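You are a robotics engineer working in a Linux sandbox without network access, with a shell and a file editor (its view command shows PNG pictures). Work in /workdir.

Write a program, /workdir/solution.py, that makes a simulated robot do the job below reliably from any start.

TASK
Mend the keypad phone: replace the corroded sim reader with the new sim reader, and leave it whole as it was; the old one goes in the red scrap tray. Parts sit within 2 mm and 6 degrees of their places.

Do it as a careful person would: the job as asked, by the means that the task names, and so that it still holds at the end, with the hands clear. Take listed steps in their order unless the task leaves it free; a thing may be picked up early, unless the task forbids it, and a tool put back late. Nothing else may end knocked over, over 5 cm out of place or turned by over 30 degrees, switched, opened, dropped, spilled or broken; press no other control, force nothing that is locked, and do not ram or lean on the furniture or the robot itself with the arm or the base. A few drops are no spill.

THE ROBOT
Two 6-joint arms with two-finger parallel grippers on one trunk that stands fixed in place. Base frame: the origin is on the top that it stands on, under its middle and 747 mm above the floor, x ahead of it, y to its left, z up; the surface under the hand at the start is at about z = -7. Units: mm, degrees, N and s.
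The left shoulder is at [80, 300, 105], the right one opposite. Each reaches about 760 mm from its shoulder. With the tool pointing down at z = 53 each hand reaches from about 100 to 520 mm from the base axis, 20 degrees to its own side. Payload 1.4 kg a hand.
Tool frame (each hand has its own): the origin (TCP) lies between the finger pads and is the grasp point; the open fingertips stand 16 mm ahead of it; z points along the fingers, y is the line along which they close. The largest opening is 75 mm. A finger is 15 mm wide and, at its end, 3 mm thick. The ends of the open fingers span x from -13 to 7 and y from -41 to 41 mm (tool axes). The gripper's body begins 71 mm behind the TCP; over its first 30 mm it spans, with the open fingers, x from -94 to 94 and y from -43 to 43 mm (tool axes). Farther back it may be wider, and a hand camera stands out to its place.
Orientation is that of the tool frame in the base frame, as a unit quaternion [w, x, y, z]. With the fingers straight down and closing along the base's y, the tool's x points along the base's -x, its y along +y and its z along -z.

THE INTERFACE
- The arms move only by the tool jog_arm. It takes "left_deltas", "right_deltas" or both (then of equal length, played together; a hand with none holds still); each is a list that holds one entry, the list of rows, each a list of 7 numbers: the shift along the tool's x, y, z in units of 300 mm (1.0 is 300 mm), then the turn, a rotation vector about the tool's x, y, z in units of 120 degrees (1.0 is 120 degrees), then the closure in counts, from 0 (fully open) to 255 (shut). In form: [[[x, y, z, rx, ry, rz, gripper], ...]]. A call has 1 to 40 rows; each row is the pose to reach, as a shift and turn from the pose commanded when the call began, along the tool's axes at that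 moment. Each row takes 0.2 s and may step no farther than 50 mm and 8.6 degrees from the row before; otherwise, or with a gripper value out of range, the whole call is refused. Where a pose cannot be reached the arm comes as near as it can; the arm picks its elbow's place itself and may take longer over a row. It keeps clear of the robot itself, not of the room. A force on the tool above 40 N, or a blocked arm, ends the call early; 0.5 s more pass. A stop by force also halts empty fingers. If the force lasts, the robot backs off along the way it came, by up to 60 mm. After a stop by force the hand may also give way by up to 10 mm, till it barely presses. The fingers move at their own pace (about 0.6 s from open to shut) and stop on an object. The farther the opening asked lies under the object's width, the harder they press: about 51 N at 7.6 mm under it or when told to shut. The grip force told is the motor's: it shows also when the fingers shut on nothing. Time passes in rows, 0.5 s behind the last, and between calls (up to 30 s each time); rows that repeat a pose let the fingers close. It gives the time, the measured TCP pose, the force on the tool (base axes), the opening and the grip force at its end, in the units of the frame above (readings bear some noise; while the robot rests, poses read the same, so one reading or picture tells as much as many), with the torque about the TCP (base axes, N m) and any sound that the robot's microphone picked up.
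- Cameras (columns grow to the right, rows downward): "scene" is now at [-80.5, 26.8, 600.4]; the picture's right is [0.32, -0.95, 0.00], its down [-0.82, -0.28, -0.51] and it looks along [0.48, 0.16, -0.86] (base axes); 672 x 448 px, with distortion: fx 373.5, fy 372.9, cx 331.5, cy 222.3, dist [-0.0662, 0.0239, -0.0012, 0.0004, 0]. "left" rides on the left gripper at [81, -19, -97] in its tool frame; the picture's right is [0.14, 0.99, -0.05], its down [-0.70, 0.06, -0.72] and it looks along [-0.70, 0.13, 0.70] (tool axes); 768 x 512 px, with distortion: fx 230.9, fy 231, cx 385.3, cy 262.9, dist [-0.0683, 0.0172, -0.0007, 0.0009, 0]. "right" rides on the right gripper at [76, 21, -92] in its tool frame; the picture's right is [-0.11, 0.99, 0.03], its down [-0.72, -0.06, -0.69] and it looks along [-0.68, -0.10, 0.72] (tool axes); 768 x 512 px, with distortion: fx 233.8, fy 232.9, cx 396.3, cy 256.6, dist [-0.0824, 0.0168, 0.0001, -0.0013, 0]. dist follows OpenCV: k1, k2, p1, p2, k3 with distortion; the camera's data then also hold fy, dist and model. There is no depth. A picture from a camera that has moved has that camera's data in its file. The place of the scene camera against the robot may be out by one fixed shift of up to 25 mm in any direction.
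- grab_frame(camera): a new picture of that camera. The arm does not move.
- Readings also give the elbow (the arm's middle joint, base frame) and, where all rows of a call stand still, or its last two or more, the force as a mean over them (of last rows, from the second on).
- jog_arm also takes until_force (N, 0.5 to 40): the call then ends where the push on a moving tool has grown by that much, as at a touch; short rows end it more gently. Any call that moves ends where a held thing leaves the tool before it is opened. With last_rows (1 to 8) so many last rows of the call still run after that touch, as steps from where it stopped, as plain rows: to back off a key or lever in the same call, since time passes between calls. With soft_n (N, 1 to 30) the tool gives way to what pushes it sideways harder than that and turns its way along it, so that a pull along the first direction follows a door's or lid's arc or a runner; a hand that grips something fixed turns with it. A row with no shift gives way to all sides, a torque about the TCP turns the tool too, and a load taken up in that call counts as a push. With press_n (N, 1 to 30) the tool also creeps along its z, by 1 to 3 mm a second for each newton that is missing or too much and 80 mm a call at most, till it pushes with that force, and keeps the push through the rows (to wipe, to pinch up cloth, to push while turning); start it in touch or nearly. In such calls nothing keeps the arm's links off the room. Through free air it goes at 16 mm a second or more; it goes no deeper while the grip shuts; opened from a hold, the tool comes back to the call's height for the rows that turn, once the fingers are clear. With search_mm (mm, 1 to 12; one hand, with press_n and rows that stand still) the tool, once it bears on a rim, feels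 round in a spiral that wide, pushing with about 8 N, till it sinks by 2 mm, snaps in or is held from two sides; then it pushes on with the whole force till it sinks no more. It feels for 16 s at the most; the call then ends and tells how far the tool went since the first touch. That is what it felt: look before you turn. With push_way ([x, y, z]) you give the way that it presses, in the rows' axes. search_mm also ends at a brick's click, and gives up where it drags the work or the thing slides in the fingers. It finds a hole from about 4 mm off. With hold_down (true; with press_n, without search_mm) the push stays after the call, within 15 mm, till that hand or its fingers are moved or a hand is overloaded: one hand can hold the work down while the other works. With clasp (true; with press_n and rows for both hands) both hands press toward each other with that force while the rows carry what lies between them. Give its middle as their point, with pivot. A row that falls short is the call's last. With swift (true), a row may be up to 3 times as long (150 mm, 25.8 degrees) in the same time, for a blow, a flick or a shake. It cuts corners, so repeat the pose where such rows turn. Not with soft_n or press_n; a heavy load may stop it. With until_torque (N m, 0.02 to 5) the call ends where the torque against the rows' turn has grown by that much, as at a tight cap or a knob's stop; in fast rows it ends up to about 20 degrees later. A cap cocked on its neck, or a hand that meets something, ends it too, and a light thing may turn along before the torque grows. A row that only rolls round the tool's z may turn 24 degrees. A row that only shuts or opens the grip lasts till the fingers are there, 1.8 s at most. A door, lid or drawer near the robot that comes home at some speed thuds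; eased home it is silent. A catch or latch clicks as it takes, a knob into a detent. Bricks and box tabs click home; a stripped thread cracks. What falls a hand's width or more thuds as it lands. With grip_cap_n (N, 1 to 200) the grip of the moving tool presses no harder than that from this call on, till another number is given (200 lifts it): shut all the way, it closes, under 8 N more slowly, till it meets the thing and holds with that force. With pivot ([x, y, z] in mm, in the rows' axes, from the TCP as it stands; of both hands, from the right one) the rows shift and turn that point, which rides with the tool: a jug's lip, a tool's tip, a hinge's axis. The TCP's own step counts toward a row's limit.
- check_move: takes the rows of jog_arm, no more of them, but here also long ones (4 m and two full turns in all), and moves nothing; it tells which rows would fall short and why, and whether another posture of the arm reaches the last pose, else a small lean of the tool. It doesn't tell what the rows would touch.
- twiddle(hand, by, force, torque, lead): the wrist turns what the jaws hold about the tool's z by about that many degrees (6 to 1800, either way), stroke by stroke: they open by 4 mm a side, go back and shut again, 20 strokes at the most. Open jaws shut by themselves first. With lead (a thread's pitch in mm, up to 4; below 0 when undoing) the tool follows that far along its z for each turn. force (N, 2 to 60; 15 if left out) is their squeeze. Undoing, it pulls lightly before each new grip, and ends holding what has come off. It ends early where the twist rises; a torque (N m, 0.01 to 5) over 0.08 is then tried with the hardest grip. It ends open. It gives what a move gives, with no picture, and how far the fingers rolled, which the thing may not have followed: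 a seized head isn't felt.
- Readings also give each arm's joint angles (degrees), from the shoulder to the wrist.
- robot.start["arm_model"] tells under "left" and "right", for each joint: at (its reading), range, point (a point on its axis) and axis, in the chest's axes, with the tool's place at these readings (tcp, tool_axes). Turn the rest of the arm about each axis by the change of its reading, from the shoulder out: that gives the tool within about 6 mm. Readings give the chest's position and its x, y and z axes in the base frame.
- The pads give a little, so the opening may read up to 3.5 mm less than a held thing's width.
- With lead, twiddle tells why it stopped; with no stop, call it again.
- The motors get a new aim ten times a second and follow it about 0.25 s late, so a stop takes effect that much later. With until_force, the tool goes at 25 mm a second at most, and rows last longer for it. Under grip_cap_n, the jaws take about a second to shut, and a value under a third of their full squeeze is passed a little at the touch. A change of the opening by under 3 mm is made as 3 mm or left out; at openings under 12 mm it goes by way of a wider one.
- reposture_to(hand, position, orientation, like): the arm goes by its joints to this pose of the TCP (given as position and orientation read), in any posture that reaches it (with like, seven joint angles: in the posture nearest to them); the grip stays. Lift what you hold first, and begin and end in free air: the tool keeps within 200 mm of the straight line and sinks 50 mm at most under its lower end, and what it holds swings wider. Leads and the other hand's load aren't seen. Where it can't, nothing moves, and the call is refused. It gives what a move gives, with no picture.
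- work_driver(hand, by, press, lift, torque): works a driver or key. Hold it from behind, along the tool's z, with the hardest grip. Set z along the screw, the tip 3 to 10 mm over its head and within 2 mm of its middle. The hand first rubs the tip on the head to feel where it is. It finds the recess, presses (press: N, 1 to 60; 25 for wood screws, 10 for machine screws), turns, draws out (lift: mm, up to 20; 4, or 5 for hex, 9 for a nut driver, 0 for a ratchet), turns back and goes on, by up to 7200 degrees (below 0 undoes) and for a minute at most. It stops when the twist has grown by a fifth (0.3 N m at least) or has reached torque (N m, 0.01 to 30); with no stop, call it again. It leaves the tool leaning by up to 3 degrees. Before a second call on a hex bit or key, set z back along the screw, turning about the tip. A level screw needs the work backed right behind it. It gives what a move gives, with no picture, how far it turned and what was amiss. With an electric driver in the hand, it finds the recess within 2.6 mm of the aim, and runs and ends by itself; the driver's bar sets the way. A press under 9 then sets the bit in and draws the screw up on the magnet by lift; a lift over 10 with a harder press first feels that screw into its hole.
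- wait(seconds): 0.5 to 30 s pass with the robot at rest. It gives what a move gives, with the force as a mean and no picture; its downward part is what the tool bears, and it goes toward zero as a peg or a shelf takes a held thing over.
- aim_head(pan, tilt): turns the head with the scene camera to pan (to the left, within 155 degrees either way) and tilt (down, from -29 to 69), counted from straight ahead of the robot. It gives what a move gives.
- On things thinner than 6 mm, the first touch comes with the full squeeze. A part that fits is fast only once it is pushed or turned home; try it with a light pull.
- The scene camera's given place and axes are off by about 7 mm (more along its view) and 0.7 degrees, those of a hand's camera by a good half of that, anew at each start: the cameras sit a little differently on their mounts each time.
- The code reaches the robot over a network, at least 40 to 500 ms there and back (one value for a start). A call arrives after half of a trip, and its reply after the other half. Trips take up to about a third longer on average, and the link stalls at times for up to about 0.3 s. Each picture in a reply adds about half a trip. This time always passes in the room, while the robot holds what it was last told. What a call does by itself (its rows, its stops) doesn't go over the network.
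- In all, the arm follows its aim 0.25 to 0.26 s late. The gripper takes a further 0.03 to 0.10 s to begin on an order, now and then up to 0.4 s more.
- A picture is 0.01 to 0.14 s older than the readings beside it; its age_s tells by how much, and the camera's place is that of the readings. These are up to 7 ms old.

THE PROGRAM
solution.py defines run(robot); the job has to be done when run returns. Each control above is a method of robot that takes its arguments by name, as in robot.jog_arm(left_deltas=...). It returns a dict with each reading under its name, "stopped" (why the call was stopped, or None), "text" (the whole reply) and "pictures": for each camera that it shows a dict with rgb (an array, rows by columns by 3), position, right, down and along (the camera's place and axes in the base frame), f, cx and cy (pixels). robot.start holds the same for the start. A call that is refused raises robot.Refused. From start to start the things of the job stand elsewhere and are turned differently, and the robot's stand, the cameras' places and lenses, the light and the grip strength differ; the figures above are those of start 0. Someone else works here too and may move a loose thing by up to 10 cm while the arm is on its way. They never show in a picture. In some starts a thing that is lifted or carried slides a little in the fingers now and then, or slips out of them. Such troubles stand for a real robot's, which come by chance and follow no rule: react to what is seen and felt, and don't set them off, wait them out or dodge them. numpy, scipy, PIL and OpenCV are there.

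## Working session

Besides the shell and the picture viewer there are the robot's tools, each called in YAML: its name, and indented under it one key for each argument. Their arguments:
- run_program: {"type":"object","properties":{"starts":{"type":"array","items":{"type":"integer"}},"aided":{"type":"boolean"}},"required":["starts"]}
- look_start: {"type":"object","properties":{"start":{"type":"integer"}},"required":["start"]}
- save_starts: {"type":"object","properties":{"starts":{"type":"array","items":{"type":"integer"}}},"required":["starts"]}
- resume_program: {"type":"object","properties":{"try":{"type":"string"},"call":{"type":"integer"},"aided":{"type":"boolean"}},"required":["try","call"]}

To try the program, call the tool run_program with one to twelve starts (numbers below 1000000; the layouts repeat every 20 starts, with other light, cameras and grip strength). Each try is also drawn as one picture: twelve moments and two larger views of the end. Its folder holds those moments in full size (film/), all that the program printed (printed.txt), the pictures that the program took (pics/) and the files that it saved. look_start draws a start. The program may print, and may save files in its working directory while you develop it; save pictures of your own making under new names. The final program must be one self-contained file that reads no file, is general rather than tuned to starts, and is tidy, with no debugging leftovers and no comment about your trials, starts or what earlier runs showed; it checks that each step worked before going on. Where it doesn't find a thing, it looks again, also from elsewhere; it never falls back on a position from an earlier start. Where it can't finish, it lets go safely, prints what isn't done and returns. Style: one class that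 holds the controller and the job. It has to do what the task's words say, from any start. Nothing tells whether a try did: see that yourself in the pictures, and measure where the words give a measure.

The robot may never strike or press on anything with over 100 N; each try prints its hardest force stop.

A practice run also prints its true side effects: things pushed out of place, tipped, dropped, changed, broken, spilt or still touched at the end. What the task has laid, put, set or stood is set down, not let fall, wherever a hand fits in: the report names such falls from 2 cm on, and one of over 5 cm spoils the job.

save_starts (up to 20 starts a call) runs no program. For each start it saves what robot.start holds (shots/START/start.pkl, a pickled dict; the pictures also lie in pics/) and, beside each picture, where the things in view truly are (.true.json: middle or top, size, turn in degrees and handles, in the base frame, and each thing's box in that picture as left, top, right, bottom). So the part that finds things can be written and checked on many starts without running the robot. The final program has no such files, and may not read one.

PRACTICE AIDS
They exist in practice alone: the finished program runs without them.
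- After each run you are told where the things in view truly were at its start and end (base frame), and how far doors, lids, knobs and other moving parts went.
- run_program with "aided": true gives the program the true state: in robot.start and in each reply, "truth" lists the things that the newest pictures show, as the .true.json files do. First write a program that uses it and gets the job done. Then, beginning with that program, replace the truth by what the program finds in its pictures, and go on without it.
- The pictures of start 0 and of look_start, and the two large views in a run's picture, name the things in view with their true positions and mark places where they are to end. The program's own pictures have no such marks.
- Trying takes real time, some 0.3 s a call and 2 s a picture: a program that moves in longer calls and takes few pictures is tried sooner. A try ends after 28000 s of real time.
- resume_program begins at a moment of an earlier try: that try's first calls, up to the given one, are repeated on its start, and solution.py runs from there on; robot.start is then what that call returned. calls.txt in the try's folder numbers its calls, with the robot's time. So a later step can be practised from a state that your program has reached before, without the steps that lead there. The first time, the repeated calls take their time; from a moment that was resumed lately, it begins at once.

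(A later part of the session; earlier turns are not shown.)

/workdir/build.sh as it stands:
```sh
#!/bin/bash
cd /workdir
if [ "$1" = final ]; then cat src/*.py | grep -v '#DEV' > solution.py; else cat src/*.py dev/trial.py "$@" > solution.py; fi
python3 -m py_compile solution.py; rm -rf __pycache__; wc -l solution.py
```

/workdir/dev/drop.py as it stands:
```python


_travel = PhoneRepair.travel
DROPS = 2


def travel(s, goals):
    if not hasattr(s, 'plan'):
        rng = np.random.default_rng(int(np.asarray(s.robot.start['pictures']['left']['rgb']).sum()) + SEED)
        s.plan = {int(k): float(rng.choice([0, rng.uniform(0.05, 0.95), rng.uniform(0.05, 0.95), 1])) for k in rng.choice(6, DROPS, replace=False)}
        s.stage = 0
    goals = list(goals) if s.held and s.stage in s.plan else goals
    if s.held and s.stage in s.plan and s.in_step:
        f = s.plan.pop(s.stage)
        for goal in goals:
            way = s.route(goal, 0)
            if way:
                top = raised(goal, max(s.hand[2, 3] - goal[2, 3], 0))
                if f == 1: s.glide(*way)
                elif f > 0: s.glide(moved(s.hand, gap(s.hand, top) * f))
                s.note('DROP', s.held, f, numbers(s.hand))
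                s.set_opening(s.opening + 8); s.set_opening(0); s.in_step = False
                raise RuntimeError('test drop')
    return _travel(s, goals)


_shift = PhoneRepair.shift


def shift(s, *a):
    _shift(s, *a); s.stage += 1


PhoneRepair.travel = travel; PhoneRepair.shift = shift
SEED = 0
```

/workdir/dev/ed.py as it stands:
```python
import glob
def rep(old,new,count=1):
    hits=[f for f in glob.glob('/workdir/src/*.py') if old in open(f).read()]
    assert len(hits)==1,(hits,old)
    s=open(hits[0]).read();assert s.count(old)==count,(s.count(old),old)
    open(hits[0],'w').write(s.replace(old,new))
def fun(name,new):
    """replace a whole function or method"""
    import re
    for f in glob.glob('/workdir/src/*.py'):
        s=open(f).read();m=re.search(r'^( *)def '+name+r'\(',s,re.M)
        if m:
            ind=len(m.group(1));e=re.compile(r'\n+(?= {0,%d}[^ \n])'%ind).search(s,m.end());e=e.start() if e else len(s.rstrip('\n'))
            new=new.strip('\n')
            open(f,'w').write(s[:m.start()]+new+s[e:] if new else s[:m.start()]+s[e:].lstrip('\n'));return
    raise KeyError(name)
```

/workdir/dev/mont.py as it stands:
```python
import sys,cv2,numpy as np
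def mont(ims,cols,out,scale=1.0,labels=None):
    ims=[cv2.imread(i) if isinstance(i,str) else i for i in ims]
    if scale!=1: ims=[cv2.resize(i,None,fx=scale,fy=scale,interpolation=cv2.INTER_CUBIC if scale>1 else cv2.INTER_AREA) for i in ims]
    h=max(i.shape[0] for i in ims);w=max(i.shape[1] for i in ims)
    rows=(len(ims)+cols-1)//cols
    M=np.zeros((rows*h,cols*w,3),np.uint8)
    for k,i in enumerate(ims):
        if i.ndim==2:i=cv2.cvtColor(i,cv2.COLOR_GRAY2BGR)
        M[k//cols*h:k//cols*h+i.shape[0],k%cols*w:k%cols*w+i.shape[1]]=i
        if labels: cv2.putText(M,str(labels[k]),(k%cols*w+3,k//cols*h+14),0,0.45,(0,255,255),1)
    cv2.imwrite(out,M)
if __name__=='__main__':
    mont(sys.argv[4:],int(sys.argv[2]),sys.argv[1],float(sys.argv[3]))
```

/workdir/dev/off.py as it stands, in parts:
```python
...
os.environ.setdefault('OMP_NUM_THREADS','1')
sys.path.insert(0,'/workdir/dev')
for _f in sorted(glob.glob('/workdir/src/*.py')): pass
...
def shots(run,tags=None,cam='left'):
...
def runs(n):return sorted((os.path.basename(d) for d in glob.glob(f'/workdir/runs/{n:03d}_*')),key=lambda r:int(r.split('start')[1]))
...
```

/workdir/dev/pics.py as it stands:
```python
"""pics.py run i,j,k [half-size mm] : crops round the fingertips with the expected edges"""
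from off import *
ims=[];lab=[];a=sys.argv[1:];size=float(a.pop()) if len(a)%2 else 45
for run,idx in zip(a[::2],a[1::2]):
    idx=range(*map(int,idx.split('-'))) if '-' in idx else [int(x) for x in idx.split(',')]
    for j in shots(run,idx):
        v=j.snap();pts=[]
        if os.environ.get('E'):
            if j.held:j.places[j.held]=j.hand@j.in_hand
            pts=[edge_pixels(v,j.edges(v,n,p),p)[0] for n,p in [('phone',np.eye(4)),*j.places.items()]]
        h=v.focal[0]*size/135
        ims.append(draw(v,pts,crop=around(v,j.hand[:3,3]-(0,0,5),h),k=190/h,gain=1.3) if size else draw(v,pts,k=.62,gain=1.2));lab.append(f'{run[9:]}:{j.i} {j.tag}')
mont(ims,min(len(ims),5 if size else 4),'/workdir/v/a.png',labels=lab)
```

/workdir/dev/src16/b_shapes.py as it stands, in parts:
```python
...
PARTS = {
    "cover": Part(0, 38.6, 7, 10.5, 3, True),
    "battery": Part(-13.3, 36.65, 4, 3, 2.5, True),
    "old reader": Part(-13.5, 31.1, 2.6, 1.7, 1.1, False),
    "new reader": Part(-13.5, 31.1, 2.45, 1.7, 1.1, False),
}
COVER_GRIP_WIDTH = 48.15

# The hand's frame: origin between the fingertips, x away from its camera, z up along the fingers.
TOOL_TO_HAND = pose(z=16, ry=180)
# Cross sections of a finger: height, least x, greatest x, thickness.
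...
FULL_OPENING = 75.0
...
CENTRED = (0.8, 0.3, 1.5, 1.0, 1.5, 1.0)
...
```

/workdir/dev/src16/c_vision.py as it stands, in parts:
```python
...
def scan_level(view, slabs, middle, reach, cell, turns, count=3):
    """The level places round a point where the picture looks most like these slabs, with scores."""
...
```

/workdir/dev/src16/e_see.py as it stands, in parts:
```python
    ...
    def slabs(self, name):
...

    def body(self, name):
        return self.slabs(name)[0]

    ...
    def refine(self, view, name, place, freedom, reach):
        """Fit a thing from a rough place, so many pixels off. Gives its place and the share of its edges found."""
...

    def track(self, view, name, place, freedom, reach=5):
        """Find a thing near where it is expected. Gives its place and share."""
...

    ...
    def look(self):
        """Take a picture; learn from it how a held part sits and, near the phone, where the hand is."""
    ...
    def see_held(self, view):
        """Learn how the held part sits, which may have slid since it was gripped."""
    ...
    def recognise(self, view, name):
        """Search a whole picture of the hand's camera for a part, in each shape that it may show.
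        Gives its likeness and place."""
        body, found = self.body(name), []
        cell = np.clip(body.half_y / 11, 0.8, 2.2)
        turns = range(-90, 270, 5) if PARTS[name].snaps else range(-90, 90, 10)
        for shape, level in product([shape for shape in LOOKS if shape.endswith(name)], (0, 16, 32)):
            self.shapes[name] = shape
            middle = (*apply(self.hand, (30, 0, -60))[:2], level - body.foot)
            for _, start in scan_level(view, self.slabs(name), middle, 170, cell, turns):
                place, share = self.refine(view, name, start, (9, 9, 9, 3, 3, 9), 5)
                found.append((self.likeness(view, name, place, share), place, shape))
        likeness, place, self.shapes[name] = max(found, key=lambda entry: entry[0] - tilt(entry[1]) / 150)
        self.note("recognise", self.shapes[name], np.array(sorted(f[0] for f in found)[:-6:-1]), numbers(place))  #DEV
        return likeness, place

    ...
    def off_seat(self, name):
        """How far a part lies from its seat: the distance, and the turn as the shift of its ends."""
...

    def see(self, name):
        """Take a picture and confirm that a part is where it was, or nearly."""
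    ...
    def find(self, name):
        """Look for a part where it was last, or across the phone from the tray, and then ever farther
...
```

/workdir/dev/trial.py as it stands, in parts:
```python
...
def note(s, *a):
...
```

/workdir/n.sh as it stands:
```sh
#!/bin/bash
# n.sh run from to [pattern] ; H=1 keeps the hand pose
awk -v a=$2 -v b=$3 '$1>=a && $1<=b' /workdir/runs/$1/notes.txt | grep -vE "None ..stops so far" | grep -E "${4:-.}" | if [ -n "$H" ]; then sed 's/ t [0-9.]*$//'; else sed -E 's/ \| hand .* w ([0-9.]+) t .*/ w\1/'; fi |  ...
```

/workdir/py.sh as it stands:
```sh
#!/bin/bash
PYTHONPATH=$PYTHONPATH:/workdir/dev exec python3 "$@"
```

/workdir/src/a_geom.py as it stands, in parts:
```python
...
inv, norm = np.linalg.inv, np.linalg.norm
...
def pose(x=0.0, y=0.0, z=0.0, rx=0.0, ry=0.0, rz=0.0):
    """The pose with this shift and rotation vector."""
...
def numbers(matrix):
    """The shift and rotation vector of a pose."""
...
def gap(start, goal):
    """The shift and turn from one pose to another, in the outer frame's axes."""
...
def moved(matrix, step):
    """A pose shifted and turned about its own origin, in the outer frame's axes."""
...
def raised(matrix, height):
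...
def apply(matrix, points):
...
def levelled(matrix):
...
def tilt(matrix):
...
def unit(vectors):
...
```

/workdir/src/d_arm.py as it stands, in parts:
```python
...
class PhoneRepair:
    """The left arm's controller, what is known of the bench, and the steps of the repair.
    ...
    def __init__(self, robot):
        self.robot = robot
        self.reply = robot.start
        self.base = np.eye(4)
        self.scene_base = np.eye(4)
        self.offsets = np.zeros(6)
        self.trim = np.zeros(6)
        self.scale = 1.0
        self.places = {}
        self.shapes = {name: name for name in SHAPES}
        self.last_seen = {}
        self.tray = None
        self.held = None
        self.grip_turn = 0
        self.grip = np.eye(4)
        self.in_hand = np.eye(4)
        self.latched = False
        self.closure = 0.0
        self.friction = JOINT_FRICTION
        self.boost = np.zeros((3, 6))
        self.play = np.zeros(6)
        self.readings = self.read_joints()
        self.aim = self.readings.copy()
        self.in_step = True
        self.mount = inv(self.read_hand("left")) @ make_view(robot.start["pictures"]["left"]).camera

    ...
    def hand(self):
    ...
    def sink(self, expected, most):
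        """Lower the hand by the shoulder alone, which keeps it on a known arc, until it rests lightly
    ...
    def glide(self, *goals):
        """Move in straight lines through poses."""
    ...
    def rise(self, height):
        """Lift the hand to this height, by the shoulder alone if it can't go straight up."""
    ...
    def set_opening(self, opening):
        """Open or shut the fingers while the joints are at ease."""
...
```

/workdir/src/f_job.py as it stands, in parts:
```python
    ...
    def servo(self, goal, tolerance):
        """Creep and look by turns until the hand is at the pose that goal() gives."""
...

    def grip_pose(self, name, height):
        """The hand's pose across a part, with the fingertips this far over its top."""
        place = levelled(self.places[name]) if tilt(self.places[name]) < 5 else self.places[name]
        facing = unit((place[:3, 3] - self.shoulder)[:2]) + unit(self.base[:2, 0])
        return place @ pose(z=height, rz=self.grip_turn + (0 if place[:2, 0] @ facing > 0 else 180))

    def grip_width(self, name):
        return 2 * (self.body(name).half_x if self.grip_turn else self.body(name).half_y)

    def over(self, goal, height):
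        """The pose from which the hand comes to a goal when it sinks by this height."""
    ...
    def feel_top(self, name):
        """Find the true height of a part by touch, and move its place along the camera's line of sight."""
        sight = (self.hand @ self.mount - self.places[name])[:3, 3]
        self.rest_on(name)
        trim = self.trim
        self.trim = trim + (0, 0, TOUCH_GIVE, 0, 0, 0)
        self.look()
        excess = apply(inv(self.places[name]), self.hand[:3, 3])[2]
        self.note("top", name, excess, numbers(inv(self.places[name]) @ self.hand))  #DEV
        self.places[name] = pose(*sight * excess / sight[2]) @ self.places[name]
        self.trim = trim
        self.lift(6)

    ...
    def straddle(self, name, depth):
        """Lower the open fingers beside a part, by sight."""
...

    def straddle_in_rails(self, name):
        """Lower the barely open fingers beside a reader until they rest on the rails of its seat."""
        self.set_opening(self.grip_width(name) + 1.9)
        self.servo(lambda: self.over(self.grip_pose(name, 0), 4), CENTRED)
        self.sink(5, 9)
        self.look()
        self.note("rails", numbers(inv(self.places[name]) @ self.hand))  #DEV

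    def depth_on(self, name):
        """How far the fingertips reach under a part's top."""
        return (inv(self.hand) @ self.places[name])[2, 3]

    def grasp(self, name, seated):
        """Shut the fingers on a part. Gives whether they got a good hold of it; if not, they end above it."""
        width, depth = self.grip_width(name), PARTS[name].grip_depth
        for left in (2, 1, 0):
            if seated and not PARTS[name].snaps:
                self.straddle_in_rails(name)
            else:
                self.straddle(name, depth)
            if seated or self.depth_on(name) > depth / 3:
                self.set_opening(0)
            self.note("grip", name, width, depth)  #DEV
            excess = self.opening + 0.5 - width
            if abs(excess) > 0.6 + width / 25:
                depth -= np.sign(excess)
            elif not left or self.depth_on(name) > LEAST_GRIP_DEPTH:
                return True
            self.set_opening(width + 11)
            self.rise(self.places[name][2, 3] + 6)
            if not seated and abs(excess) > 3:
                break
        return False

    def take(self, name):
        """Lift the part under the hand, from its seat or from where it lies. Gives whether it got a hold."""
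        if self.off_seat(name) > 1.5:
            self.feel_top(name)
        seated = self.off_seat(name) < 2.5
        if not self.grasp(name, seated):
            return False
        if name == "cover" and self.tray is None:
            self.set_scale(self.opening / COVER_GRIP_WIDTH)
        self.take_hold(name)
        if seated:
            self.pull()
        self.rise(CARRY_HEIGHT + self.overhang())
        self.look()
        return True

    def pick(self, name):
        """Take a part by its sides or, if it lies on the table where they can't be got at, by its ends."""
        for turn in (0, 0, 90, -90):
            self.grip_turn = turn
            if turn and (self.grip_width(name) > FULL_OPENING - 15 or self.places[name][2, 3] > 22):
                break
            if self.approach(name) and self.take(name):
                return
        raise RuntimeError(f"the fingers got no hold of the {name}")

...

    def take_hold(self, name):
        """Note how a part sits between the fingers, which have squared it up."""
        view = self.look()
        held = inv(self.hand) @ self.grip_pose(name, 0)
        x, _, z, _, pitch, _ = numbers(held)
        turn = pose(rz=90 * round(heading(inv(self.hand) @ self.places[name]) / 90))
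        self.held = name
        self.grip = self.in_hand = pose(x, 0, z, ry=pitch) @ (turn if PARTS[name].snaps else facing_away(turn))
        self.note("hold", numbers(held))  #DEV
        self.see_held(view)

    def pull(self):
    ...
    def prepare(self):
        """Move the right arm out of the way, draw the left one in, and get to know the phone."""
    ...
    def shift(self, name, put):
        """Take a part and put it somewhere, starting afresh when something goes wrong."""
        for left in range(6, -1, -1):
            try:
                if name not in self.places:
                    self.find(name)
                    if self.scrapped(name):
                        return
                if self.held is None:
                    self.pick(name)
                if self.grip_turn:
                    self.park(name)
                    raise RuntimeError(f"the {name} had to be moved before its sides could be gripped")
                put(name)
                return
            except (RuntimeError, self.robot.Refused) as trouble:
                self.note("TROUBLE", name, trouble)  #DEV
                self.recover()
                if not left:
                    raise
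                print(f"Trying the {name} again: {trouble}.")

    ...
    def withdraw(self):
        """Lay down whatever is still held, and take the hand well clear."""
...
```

```bash
cd /workdir && for r in 017_start255 017_start245 017_start250; do echo == $r; cat runs/$r/notes.txt | awk '/DROP/{f=1} f{print}' | grep -v " phone " | head -9 | sed 's/F \[.*//' | cut -c1-200; done; echo == 214; H=1 ./n.sh 014_start214 407 470 | grep -v " phone " | sed 's/F \[.*\] w/w/' | cut -c1-200 | head -8; echo == 226; grep -A3 -B4 "fell short of a pose" runs/017_start226/notes.txt | sed 's/F \[.*\] w/w/' | cut -c1-330; ./py.sh dev/pics.py 017_start255 55-70 014_start214 408-425 75 2>&1 | tail -3
```

```text
== 017_start255
44 DROP cover 0.51 [20.95 54.07 80.66 -3.74 -1.26 -0.59] | hand [20.95 54.07 80.66 -3.74 -1.26 -0.59] 
46 TROUBLE cover test drop | hand [21.03 54.15 80.61 -3.71 -1.29 -0.59] 
52 slack [0.38 0.37 0.82 0.71 0.63 0.50] [-0.05 -0.26 0.22 -0.30 -0.40 0.06] | hand [-2.25 40.25 82.02 -2.61 0.02 -0.95] 
56 recognise cover [1.00 0.79 0.48 0.42 0.11] [20.09 55.02 16.46 -11.18 -0.03 1.48] | hand [5.23 51.13 64.11 -0.97 0.08 0.04] 
60 recognise cover [1.01 0.84 0.78 0.55 0.36] [20.21 54.99 16.36 -11.76 0.13 1.43] | hand [4.71 54.61 61.51 -0.16 0.02 0.03] 
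64 see cover 0.77 1.24 0.99 [20.57 55.45 15.05 -12.03 -1.18 0.97] [0.36 0.45 -1.31 -0.25 -1.35 -0.32] | hand [20.25 57.52 31.69 -11.48 -0.14 1.74] 
69 top cover 1.92 [-0.56 -2.01 1.92 -0.18 -0.23 -0.17] | hand [20.00 53.87 17.34 -12.21 -1.43 0.83] 
99 servo [0.85 -0.37 11.25 -0.77 0.65 -0.55] | hand [20.41 53.65 21.37 -12.80 -0.46 0.50] 
99 grip cover 50.06 7 | hand [20.41 53.65 21.37 -12.80 -0.46 0.50] 
== 017_start245
130 DROP old reader 0.18 [-6.52 -34.42 50.44 -3.77 -1.90 4.14] | hand [-6.52 -34.42 50.44 -3.77 -1.90 4.14] 
132 TROUBLE old reader test drop | hand [-6.41 -34.62 50.54 -3.81 -1.92 4.14] 
139 slack [0.32 0.41 0.79 0.68 0.58 0.75] [0.09 -0.07 0.18 -0.19 -0.27 0.14] | hand [0.01 2.71 59.91 -2.92 -0.36 4.07] 
143 recognise fallen old reader [1.35 1.31 0.87 0.77 0.71] [-2.80 -53.87 0.02 14.43 -5.82 8.55] | hand [-21.96 -34.31 64.48 -0.05 0.00 0.07] 
147 TROUBLE old reader the fingers got no hold of the old reader | hand [-22.23 -34.06 64.56 0.00 0.07 0.07] 
152 TROUBLE old reader the fingers got no hold of the old reader | hand [-22.26 -34.09 64.58 -0.00 0.08 0.07] 
157 TROUBLE old reader the fingers got no hold of the old reader | hand [-22.27 -34.11 64.59 -0.01 0.08 0.07] 
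162 TROUBLE old reader the fingers got no hold of the old reader | hand [-22.27 -34.11 64.59 -0.01 0.08 0.07] 
167 TROUBLE old reader the fingers got no hold of the old reader | hand [-22.27 -34.11 64.59 -0.01 0.08 0.07] 
== 017_start250
110 DROP old reader 0.69 [-1.57 -117.72 45.78 -12.57 -2.30 12.26] | hand [-1.57 -117.72 45.78 -12.57 -2.30 12.26] 
112 TROUBLE old reader test drop | hand [-1.52 -117.87 45.76 -12.60 -2.31 12.27] 
119 slack [0.39 0.47 0.75 0.83 0.74 0.55] [0.09 -0.13 -0.01 0.04 -0.21 0.17] | hand [3.51 -81.08 60.77 -11.72 -1.32 12.19] 
123 recognise fallen old reader [1.31 1.25 0.93 0.47 0.42] [0.34 -109.82 5.91 -0.03 0.12 -68.64] | hand [-50.42 -84.41 62.58 -3.71 -11.15 -34.73] 
127 TROUBLE old reader the fingers got no hold of the old reader | hand [-50.42 -84.40 62.58 -3.70 -11.16 -34.74] 
132 TROUBLE old reader the fingers got no hold of the old reader | hand [-50.42 -84.40 62.58 -3.70 -11.16 -34.74] 
137 TROUBLE old reader the fingers got no hold of the old reader | hand [-50.42 -84.40 62.58 -3.70 -11.16 -34.74] 
142 TROUBLE old reader the fingers got no hold of the old reader | hand [-50.42 -84.40 62.58 -3.70 -11.16 -34.74] 
147 TROUBLE old reader the fingers got no hold of the old reader | hand [-50.42 -84.40 62.58 -3.70 -11.16 -34.74] 
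== 214
412 slack [0.45 0.42 0.60 0.67 0.82 0.63] [0.09 -0.37 0.15 -0.29 0.01 -0.18] | hand [-21.10 16.57 59.72 -0.66 1.31 -0.44] w 0.00
416 recognise cover [0.39 0.35 0.34 0.20 0.00 0.00 0.00 0.00 0.00] [-51.43 47.47 32.49 0.61 22.96 -176.59] | hand [-31.96 2.02 61.29 0.06 -0.02 -0.19] w 74.90
420 recognise cover [0.36 0.33 0.30 0.00 0.00 0.00 0.00 0.00 0.00] [-53.24 50.42 27.32 7.34 1.90 2.46] | hand [-54.21 -0.35 62.37 -0.13 -0.23 0.01] w 74.90
424 recognise cover [0.36 0.23 0.19 0.15 0.00 0.00 0.00 0.00 0.00] [-54.72 41.56 52.59 6.71 24.93 -176.87] | hand [-15.19 1.53 62.85 0.03 -10.91 -0.27] w 74.90
428 recognise cover [0.45 0.36 0.23 0.00 0.00 0.00 0.00 0.00 0.00] [-54.77 52.10 26.92 8.80 0.84 2.35] | hand [-137.80 -0.99 59.76 -0.19 -0.23 0.00] w 74.90
432 recognise cover [0.30 0.20 0.13 0.00 0.00 0.00 0.00 0.00 0.00] [-67.21 43.14 37.41 -3.68 -2.09 1.13] | hand [16.79 1.94 60.12 0.25 -23.58 -0.22] w 74.90
436 recognise cover [0.53 0.38 0.36 0.33 0.28 0.17 0.09 0.00 0.00] [-47.33 53.46 22.22 1.52 -35.20 -174.37] | hand [-52.75 148.81 62.70 0.07 -0.49 0.03] w 74.90
440 recognise cover [0.48 0.39 0.36 0.32 0.28 0.21 0.15 0.00 0.00] [-42.38 49.55 7.27 -1.50 -0.03 -177.91] | hand [-61.30 54.44 60.46 -0.06 0.20 0.03] w 74.90
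== 226
326 held 0.61 [1.88 0.05 2.58 0.02 0.47 -0.11] free [5.09 0.50 -1.24 0.20 -2.27 0.37] | hand [-200.33 299.79 1.69 -0.51 -0.00 1.00] w 17.70 t 399.50
328 held 0.59 [1.36 -0.13 2.66 0.07 0.22 -0.40] free [1.61 -0.14 2.42 0.19 -1.57 -1.70] | hand [-199.46 299.30 46.21 -0.72 0.02 0.83] w 17.70 t 401.80
329 ! shift/shift/fit/lower_into_seat/travel/travel/route/can_follow None ["left hand would fall short: row 9, 10, 11, 12, 13, 14 (row 9: the arm would meet the robot's body; short by 32.0 mm and 0.0 degrees; another posture of the arm reaches the last pose)"]
331 ! shift/shift/fit/lower_into_seat/travel/travel/glide None ["left hand out of reach, approached as far as the arm can: row 21 (row 21: the arm would meet the robot's body; short by 18.0 mm and 0.0 degrees)"]
331 TROUBLE new reader the arm fell short of a pose | hand [2.65 112.69 47.10 0.20 0.46 -0.03] w 17.70 t 407.00
338 slack [0.35 0.17 0.85 0.46 0.50 0.72] [-0.45 0.89 -0.99 -0.54 -0.49 -1.35] | hand [-16.53 84.12 56.15 -0.72 2.76 1.86] w 17.70 t 420.10
341 held 0.75 [1.44 -0.07 2.74 0.08 0.07 -0.19] free [-1.35 -0.57 6.12 0.21 1.95 -1.10] | hand [-11.80 0.42 36.85 -0.28 -1.42 0.14] w 17.70 t 423.80
341 phone 0.92 [-0.40 -0.10 -0.66 -0.08 0.26 -0.02] | hand [-12.21 0.32 36.19 -0.36 -1.17 0.11] w 17.70 t 423.80
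```

View /workdir/v/a.png

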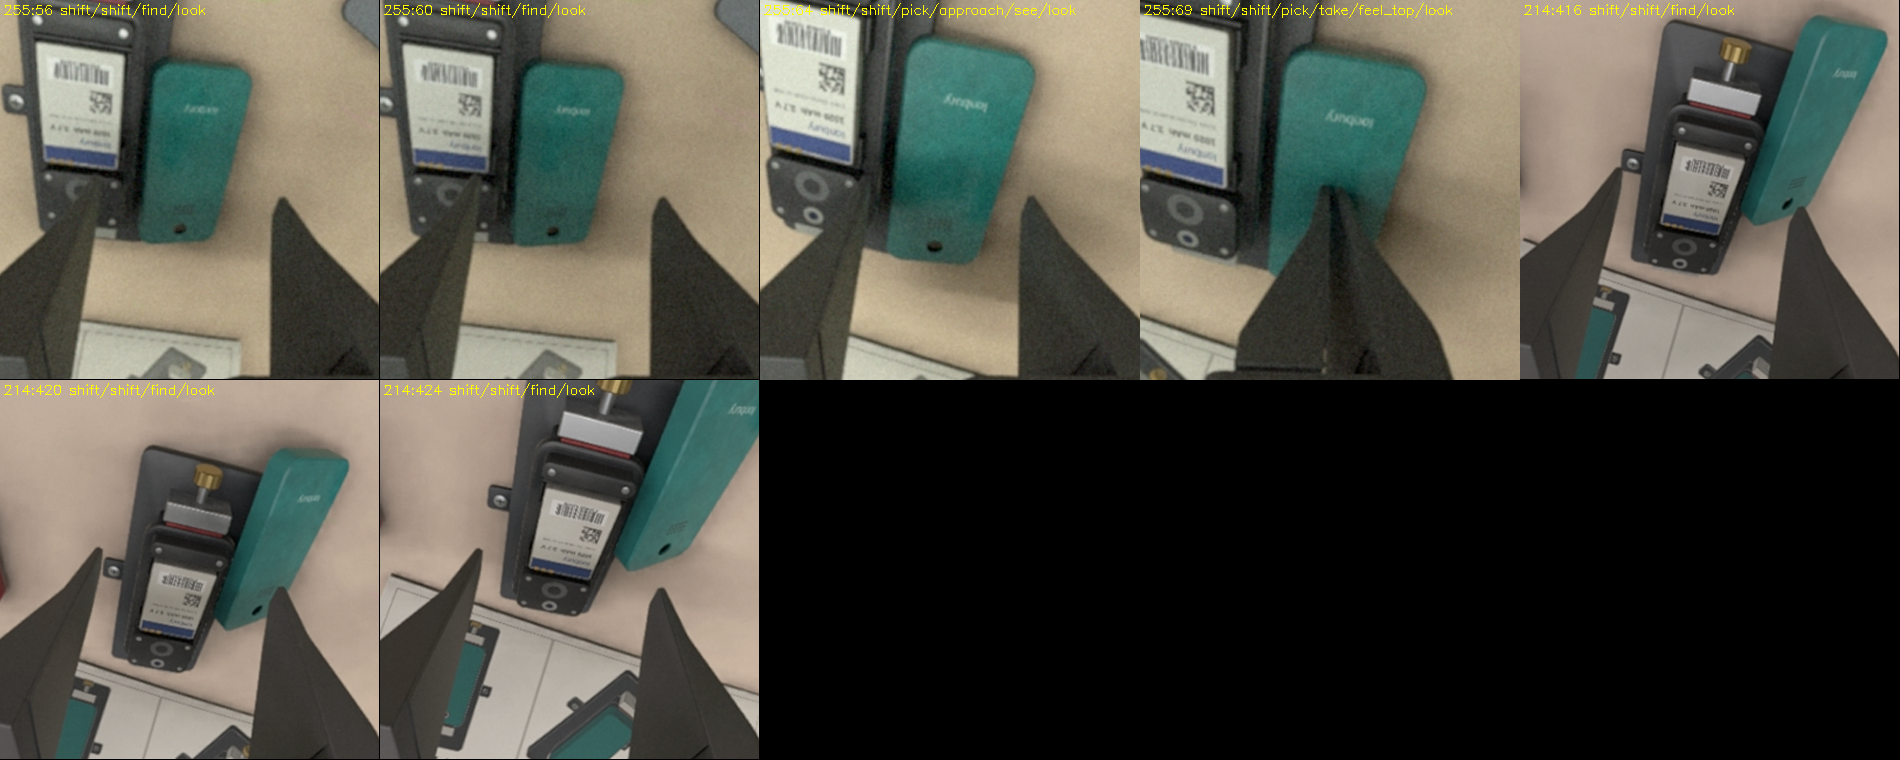

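```bash
cd /workdir && cp -r src dev/src17 && cat > /tmp/e3.py <<'E'
import sys; sys.path.insert(0,'/workdir/dev')
from ed import *
fun('grip_pose','''    def grip_pose(self, name, height):
        """The hand's pose at a part in the chosen stance, with the fingertips this far over its top."""
        place = self.places[name]
        if tilt(place) < 5 or tilt(self.stance) > 1:
            place = levelled(place)
        facing = unit((place[:3, 3] - self.shoulder)[:2]) + unit(self.base[:2, 0])
        return place @ pose(z=height, rz=0 if place[:2, 0] @ facing > 0 else 180) @ self.stance
''')
fun('grip_width','''    def grip_width(self, name):
        return 2 * (self.body(name).half_y if self.stance[1, 1] > 0.5 else self.body(name).half_x)
''')
fun('approach','''    def hover(self, name, way):
        """Bring the open hand over a part for this way of taking it, leaning no more than its reach needs.
        Gives whether it got there."""
        for lean in (0, 2, 14, 28):
            self.stance = way @ pose(z=lean / 10, ry=-lean)
            if not lean:
                self.set_opening(self.grip_width(name) + 16)
            if self.travel([self.grip_pose(name, 14)]):
                return True
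        return False

    def approach(self, name, way=BY_THE_SIDES):
        """Bring the hand over a part and see it there; search for it if it isn't. Gives whether it is in reach."""
        for _ in range(3):
            if not self.hover(name, way):
                return False
            if self.see(name):
                return True
            self.find(name)
        raise RuntimeError(f"the {name} can't be made out")
''')
rep("excess = apply(inv(self.places[name]), self.hand[:3, 3])[2]","excess = apply(inv(self.places[name]), self.hand[:3, 3])[2] - self.stance[2, 3]")
fun('straddle_in_rails','''    def straddle_closely(self, name):
        """Lower the barely open fingers beside a part until they rest on what is round it."""
        self.set_opening(self.grip_width(name) + 1.9)
        self.servo(lambda: self.over(self.grip_pose(name, 0), 4), CENTRED)
        self.sink(5, 9)
        self.look()
        self.note("rails", numbers(inv(self.places[name]) @ self.hand))  #DEV
''')
rep("return (inv(self.hand) @ self.places[name])[2, 3]","return (inv(self.hand) @ self.grip_pose(name, 0))[2, 3]")
rep('''                self.straddle_in_rails(name)
            else:
                self.straddle(name, depth)
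''','''                self.straddle_closely(name)
            else:
                self.straddle(name, depth)
            if not seated and self.depth_on(name) < depth / 3:
                self.rise(self.places[name][2, 3] + 6)
                self.straddle_closely(name)
''')
fun('pick','''    def pick(self, name):
        """Take a part by its sides or, if it lies on the table where that fails, by its ends or near one of them."""
        half = self.body(name).half_x
        others = [pose(rz=90 * side) if 2 * half < FULL_OPENING - 15 else pose(-0.72 * half * side) for side in (1, -1)]
        for way in [BY_THE_SIDES] + (others if self.off_seat(name) > 20 else []):
            if self.approach(name, way) and self.take(name):
                return
        raise RuntimeError(f"the fingers got no hold of the {name}")
''')
fun('take_hold','''    def take_hold(self, name):
        """Note how a part sits between the fingers, which have squared it up."""
        view = self.look()
        held = inv(self.hand) @ self.grip_pose(name, 0)
        x, _, z, _, pitch, _ = numbers(held)
        turned = PARTS[name].snaps and (self.stance @ inv(self.hand) @ self.places[name])[0, 0] < 0
        self.held = name
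        self.grip = self.in_hand = pose(x, 0, z, ry=pitch) @ inv(self.stance) @ pose(rz=180 * turned)
        self.note("hold", numbers(held))  #DEV
        self.see_held(view)
''')
rep("        self.grip_turn = 0\n","        self.stance = BY_THE_SIDES\n")
rep("                if self.grip_turn:\n","                if norm(numbers(self.stance)) > 5:\n")
rep("had to be moved before its sides could be gripped","lay awkwardly and was first laid on the bare table")
rep("COVER_GRIP_WIDTH = 48.15\n","COVER_GRIP_WIDTH = 48.15\n# A stance is the hand's pose in a part's frame; this is the usual one.\nBY_THE_SIDES = pose()\n")
rep('''            for _, start in scan_level(view, self.slabs(name), middle, 170, cell, turns):
                place, share = self.refine(view, name, start, (9, 9, 9, 3, 3, 9), 5)
''','''            rolls = (0, -30, 30) if level and PARTS[name].snaps else (0,)
            for (_, start), roll in product(scan_level(view, self.slabs(name), middle, 170, cell, turns), rolls):
                if roll:
                    start = self.track(view, name, start @ pose(rx=roll), (9, 9, 9, 6, 3, 6), 12)[0]
                place, share = self.refine(view, name, start, (9, 9, 9, 3, 3, 9), 5)
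''')
E
./py.sh /tmp/e3.py && ./build.sh dev/drop.py && cat dev/off.py && grep -n "grip_turn" src/*.py
```

```text
1461 solution.py
"""offline access to logged runs"""
import sys,glob,pickle,os
os.environ.setdefault('OMP_NUM_THREADS','1')
sys.path.insert(0,'/workdir/dev')
for _f in sorted(glob.glob('/workdir/src/*.py')): pass
exec(''.join(open(f).read() for f in sorted(glob.glob('/workdir/src/*.py'))))
from mont import mont
np.set_printoptions(precision=2,suppress=True,linewidth=200)
PhoneRepair.note=lambda s,*a:print(*[round(x,2) if isinstance(x,float) else x for x in a]) if getattr(s,'loud',0) else None
class Fake:
    def __init__(s,start):s.start=start;s.pic=start
    def grab_frame(s,camera):
        p=s.pic['pictures'][camera]
        return {'pictures':{camera:{**p,'rgb':cv2.imdecode(p['rgb'],1) if p['rgb'].ndim<3 else p['rgb']}}}
    def aim_head(s,**k):pass
def shots(run,tags=None,cam='left'):
    log=pickle.load(open(f'/workdir/runs/{run}/log.pkl','rb'));out=[];truth={}
    for i,(tag,r) in enumerate(log):
        if 'left_position' in r:last=r
        for t in r.get('truth') or []:truth[t['name']]=t
        if r.get('call')=='grab_frame' and cam in r['pictures'] and (tags is None or (i in tags if isinstance(tags,(list,range)) else tags in tag)):
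            j=PhoneRepair(Fake(log[0][1]));j.robot.pic=r;vars(j).update(pickle.loads(r['state']));j.reply=last;j.tag=tag;j.i=i;j.truth=dict(truth);j.run_name=run
            out.append(j)
    return out
def runs(n):return sorted((os.path.basename(d) for d in glob.glob(f'/workdir/runs/{n:03d}_*')),key=lambda r:int(r.split('start')[1]))
def ortho(v,P,z,x0,x1,y0,y1,res,gain=1,step=10):
    xs=np.arange(x0,x1,1/res);ys=np.arange(y1,y0,-1/res);G=np.stack([*np.meshgrid(xs,ys),np.full((len(ys),len(xs)),z)],-1)
    im=np.ascontiguousarray(np.clip(255*(np.maximum(sample(v.rgb,project(v,apply(inv(v.camera)@P,G))),0)/255)**(1/gain),0,255).astype(np.uint8)[...,::-1])
    if step:
      for x in np.arange(np.ceil(x0/step)*step,x1,step):
        cv2.putText(im,'%d'%x,(int((x-x0)*res)-8,10),0,.35,(0,255,255))
        for y in np.arange(np.ceil(y0/step)*step,y1,step):
            cv2.circle(im,(int(round((x-x0)*res)),int(round((y1-y)*res))),1,(255,0,255),-1);cv2.putText(im,'%d'%y,(0,int((y1-y)*res)+3),0,.35,(0,255,255))
    return im
def draw(v,pts=(),crop=None,k=2,gain=1):
    im=np.ascontiguousarray((255*(v.rgb/255)**(1/gain)).astype(np.uint8)[...,::-1])
    x0,y0,x1,y1=[int(c) for c in crop] if crop is not None else (0,0,*v.size)
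    im=cv2.warpAffine(im,np.array([[k,0,k*(.5-x0)-.5],[0,k,k*(.5-y0)-.5]]),(int((x1-x0)*k),int((y1-y0)*k)),flags=cv2.INTER_CUBIC)
    for U,c in zip(pts,[(0,255,255),(255,0,255),(0,0,255),(255,255,0),(0,255,0)]*3):
        for u in U:
            if abs(u).max()<3000:cv2.circle(im,tuple(int(round(x)) for x in((u-(x0,y0)+.5)*k-.5)*8),8,c,-1,cv2.LINE_AA,3)
    return im
def around(v,p,a,b=None):
    c=project(v,apply(inv(v.camera),p));b=b or a;return(c[0]-a,c[1]-b,c[0]+a,c[1]+b)
def S(k):return np.diag([k,k,k,1.])
import json,time
def start(n):
    st=pickle.load(open(f'/workdir/shots/{n}/start.pkl','rb'));T=json.load(open(glob.glob(f'/workdir/shots/{n}/**/*scene*.true.json',recursive=True)[0]));T=T if isinstance(T,list) else T.get('things',T)
    return st,{t['name']:t for t in T}
STARTS=sorted(int(d) for d in os.listdir('/workdir/shots'))
```

```bash
cd /workdir && nproc && cat > dev/rec2.py <<'E'
from off import *
from multiprocessing import Pool
def one(run):
    N={}
    for l in open(f'/workdir/runs/{run}/notes.txt'):
        m=re.match(r'(\d+) recognise (cover|battery) \[([\d.]+).*?\] \[(.*?)\]',l)
        if m and len(N)<7:N[int(m[1])]=(m[2],float(m[3]),m[4])
    out=[]
    if not N:return out
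    for j in shots(run,list(N)):
        name,old,pl=N[j.i];t=time.time();lk,place=j.recognise(j.look(),name)
        out.append(f'{run} {j.i} {name} old {old} new {lk:.2f} {np.round(numbers(place))} {time.time()-t:.1f}s')
    return out
with Pool(6) as p:
    for o in p.map(one,[r for n in (12,13,14,16,17) for r in runs(n)],1):
        for l in o:print(l)
E
timeout 550 ./py.sh dev/rec2.py | sed 's/_start/_/; s/  */ /g; s/\. / /g'
```

```text
2
012_7 193 battery old 0.9 new 1.40 [ 77 101 4 1 0 2.] 17.4s
012_15 270 cover old 0.93 new 1.49 [-0 0 41 -0 -0 -0.] 10.9s
013_19 179 battery old 0.99 new 1.55 [-151 -14 1 -1 0 15.] 16.8s
014_200 57 cover old 0.85 new 1.37 [ 7 1 41 -0 6 -0.] 11.0s
014_200 467 battery old 0.89 new 1.39 [-219 -90 -0 -1 2 -3.] 17.6s
014_205 85 battery old 0.9 new 1.40 [-209 -7 5 1 1 -0.] 16.8s
014_208 62 cover old 0.9 new 1.45 [-187 -37 13 -0 0 0.] 10.9s
014_210 240 battery old 0.89 new 1.39 [ 35 139 6 0 1 -0.] 17.6s
014_214 262 battery old 0.87 new 1.36 [-10 -4 38 0 -1 -1.] 17.9s
014_214 385 cover old 0.88 new 1.42 [-176 50 12 0 0 -2.] 10.0s
014_214 416 cover old 0.39 new 0.96 [ -50 52 21 2 -51 -171.] 11.0s
014_214 420 cover old 0.36 new 1.17 [-51 51 22 -33 -1 1.] 11.0s
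014_214 424 cover old 0.36 new 0.93 [ -49 52 21 1 -50 -171.] 11.6s
014_214 428 cover old 0.45 new 1.20 [-47 54 20 -34 -1 1.] 11.1s
014_214 432 cover old 0.3 new 1.28 [-49 53 19 -32 -1 2.] 10.2s
014_216 315 cover old 0.76 new 1.30 [-0 0 37 0 -2 -1.] 11.6s
014_218 86 battery old 0.71 new 1.11 [ -2 -11 36 1 -2 6.] 18.1s
014_218 290 cover old 0.72 new 1.16 [14 64 9 -2 -2 -2.] 10.1s
016_200 59 cover old 0.0 new 1.15 [ 19 -77 6 -17 -5 10.] 10.9s
016_200 63 cover old 0.74 new 0.74 [ 14 -73 18 5 -3 12.] 10.3s
016_200 67 cover old 1.09 new 1.09 [ 16 -76 10 0 -0 10.] 10.2s
016_200 89 cover old 0.53 new 0.53 [ 22 -54 5 -3 4 -179.] 10.4s
016_200 93 cover old 0.58 new 0.58 [ 50 -130 7 1 5 -179.] 10.4s
016_200 97 cover old 0.77 new 0.77 [ 1 -7 27 1 2 -180.] 11.0s
016_200 101 cover old 0.41 new 0.41 [ -40 -139 35 4 4 1.] 10.3s
016_204 610 battery old 1.41 new 1.42 [-11 -1 38 -4 -4 0.] 17.5s
016_208 64 cover old 1.44 new 1.44 [-186 -38 13 -0 0 -2.] 10.7s
016_214 261 battery old 1.27 new 1.27 [-11 1 37 0 -2 1.] 17.0s
016_221 233 battery old 1.39 new 1.39 [-220 -23 5 1 1 0.] 17.3s
016_223 323 cover old 1.24 new 1.24 [-40 66 12 -2 -0 -3.] 10.2s
016_226 63 cover old 1.34 new 1.34 [-71 -60 10 -1 -1 -0.] 11.2s
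016_229 259 battery old 1.4 new 1.40 [-179 55 7 -0 2 -1.] 17.0s
016_233 271 battery old 1.11 new 1.11 [-48 -65 6 1 2 180.] 17.6s
016_237 62 cover old 0.79 new 0.79 [-29 -75 8 -5 -1 -4.] 11.0s
016_237 66 cover old 0.98 new 0.98 [-33 -76 5 -6 -2 -3.] 10.8s
016_237 70 cover old 1.01 new 1.01 [-32 -75 11 1 2 -4.] 11.1s
016_237 92 cover old 0.48 new 0.52 [-40 -62 35 4 -1 0.] 10.3s
016_237 96 cover old 0.63 new 0.63 [ -45 -138 38 2 -2 1.] 10.3s
016_237 100 cover old 0.6 new 0.60 [-38 -3 45 -2 -2 2.] 5.1s
016_237 104 cover old 0.56 new 0.56 [ 41 -128 12 3 0 2.] 3.2s
016_239 59 cover old 1.26 new 1.26 [-70 -65 12 -0 0 1.] 10.7s
016_239 316 battery old 1.27 new 1.27 [-13 -0 37 -0 -0 0.] 17.2s
017_200 61 cover old 0.33 new 0.80 [ 12 -85 13 17 -2 8.] 10.5s
017_200 65 cover old 0.73 new 0.71 [ 14 -84 4 -4 -3 8.] 10.8s
017_200 69 cover old 0.0 new 0.00 [-43 -6 45 1 1 -0.] 10.5s
017_200 73 cover old 1.07 new 1.07 [ 12 -82 11 0 -0 7.] 10.4s
017_204 271 battery old 1.36 new 1.36 [-10 0 38 -0 -3 1.] 18.3s
017_208 60 cover old 1.41 new 1.41 [-189 -35 13 -0 0 -1.] 11.7s
017_226 60 cover old 1.33 new 1.33 [-73 -61 9 0 -2 -5.] 11.8s
017_226 454 cover old 1.29 new 1.29 [-125 -98 12 -0 0 -5.] 9.8s
017_240 92 battery old 1.31 new 1.31 [-9 0 33 0 3 1.] 17.9s
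017_243 321 cover old 0.74 new 0.74 [ 3 -3 43 6 -0 1.] 10.8s
017_243 325 cover old 1.36 new 1.37 [ 4 -3 41 6 4 1.] 9.5s
017_247 257 battery old 1.38 new 1.44 [-3 96 3 2 5 0.] 16.4s
017_255 56 cover old 1.0 new 1.00 [ 20 55 16 -11 -0 1.] 8.8s
017_255 60 cover old 1.01 new 1.01 [ 20 55 16 -12 0 1.] 3.3s
```

```bash
cd /workdir && cat > dev/drop2.py <<'E'


_travel = PhoneRepair.travel


def travel(s, goals):
    if s.held and getattr(s, 'armed', None) is not None and s.in_step:
        goals = list(goals); d, s.armed = s.armed, None
        top = raised(goals[0], max(s.hand[2, 3] - goals[0][2, 3], 0))
        g = gap(s.hand, top)
        s.glide(moved(s.hand, g * max(1 - d / norm(g[:3]), 0.05)))
        s.note('DROP', s.held, d, numbers(s.hand))
        s.set_opening(s.opening + 8); s.set_opening(0); s.in_step = False
        raise RuntimeError('drop')
    return _travel(s, goals)


def job(s):
    rng = np.random.default_rng(int(np.asarray(s.robot.start['pictures']['left']['rgb']).sum()))
    try:
        s.prepare()
        for k in range(3):
            s.shift('cover', s.park)
            s.tray = pose(0, -190)
            s.armed = float(rng.uniform(15, 85))
            s.shift('cover', s.fit)
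        print('ALL OK')
    except RuntimeError as e:
        print('Stopped', e)
    s.withdraw()


PhoneRepair.travel = travel; PhoneRepair.run = job
E
./build.sh dev/drop2.py
```

```text
1459 solution.py
```

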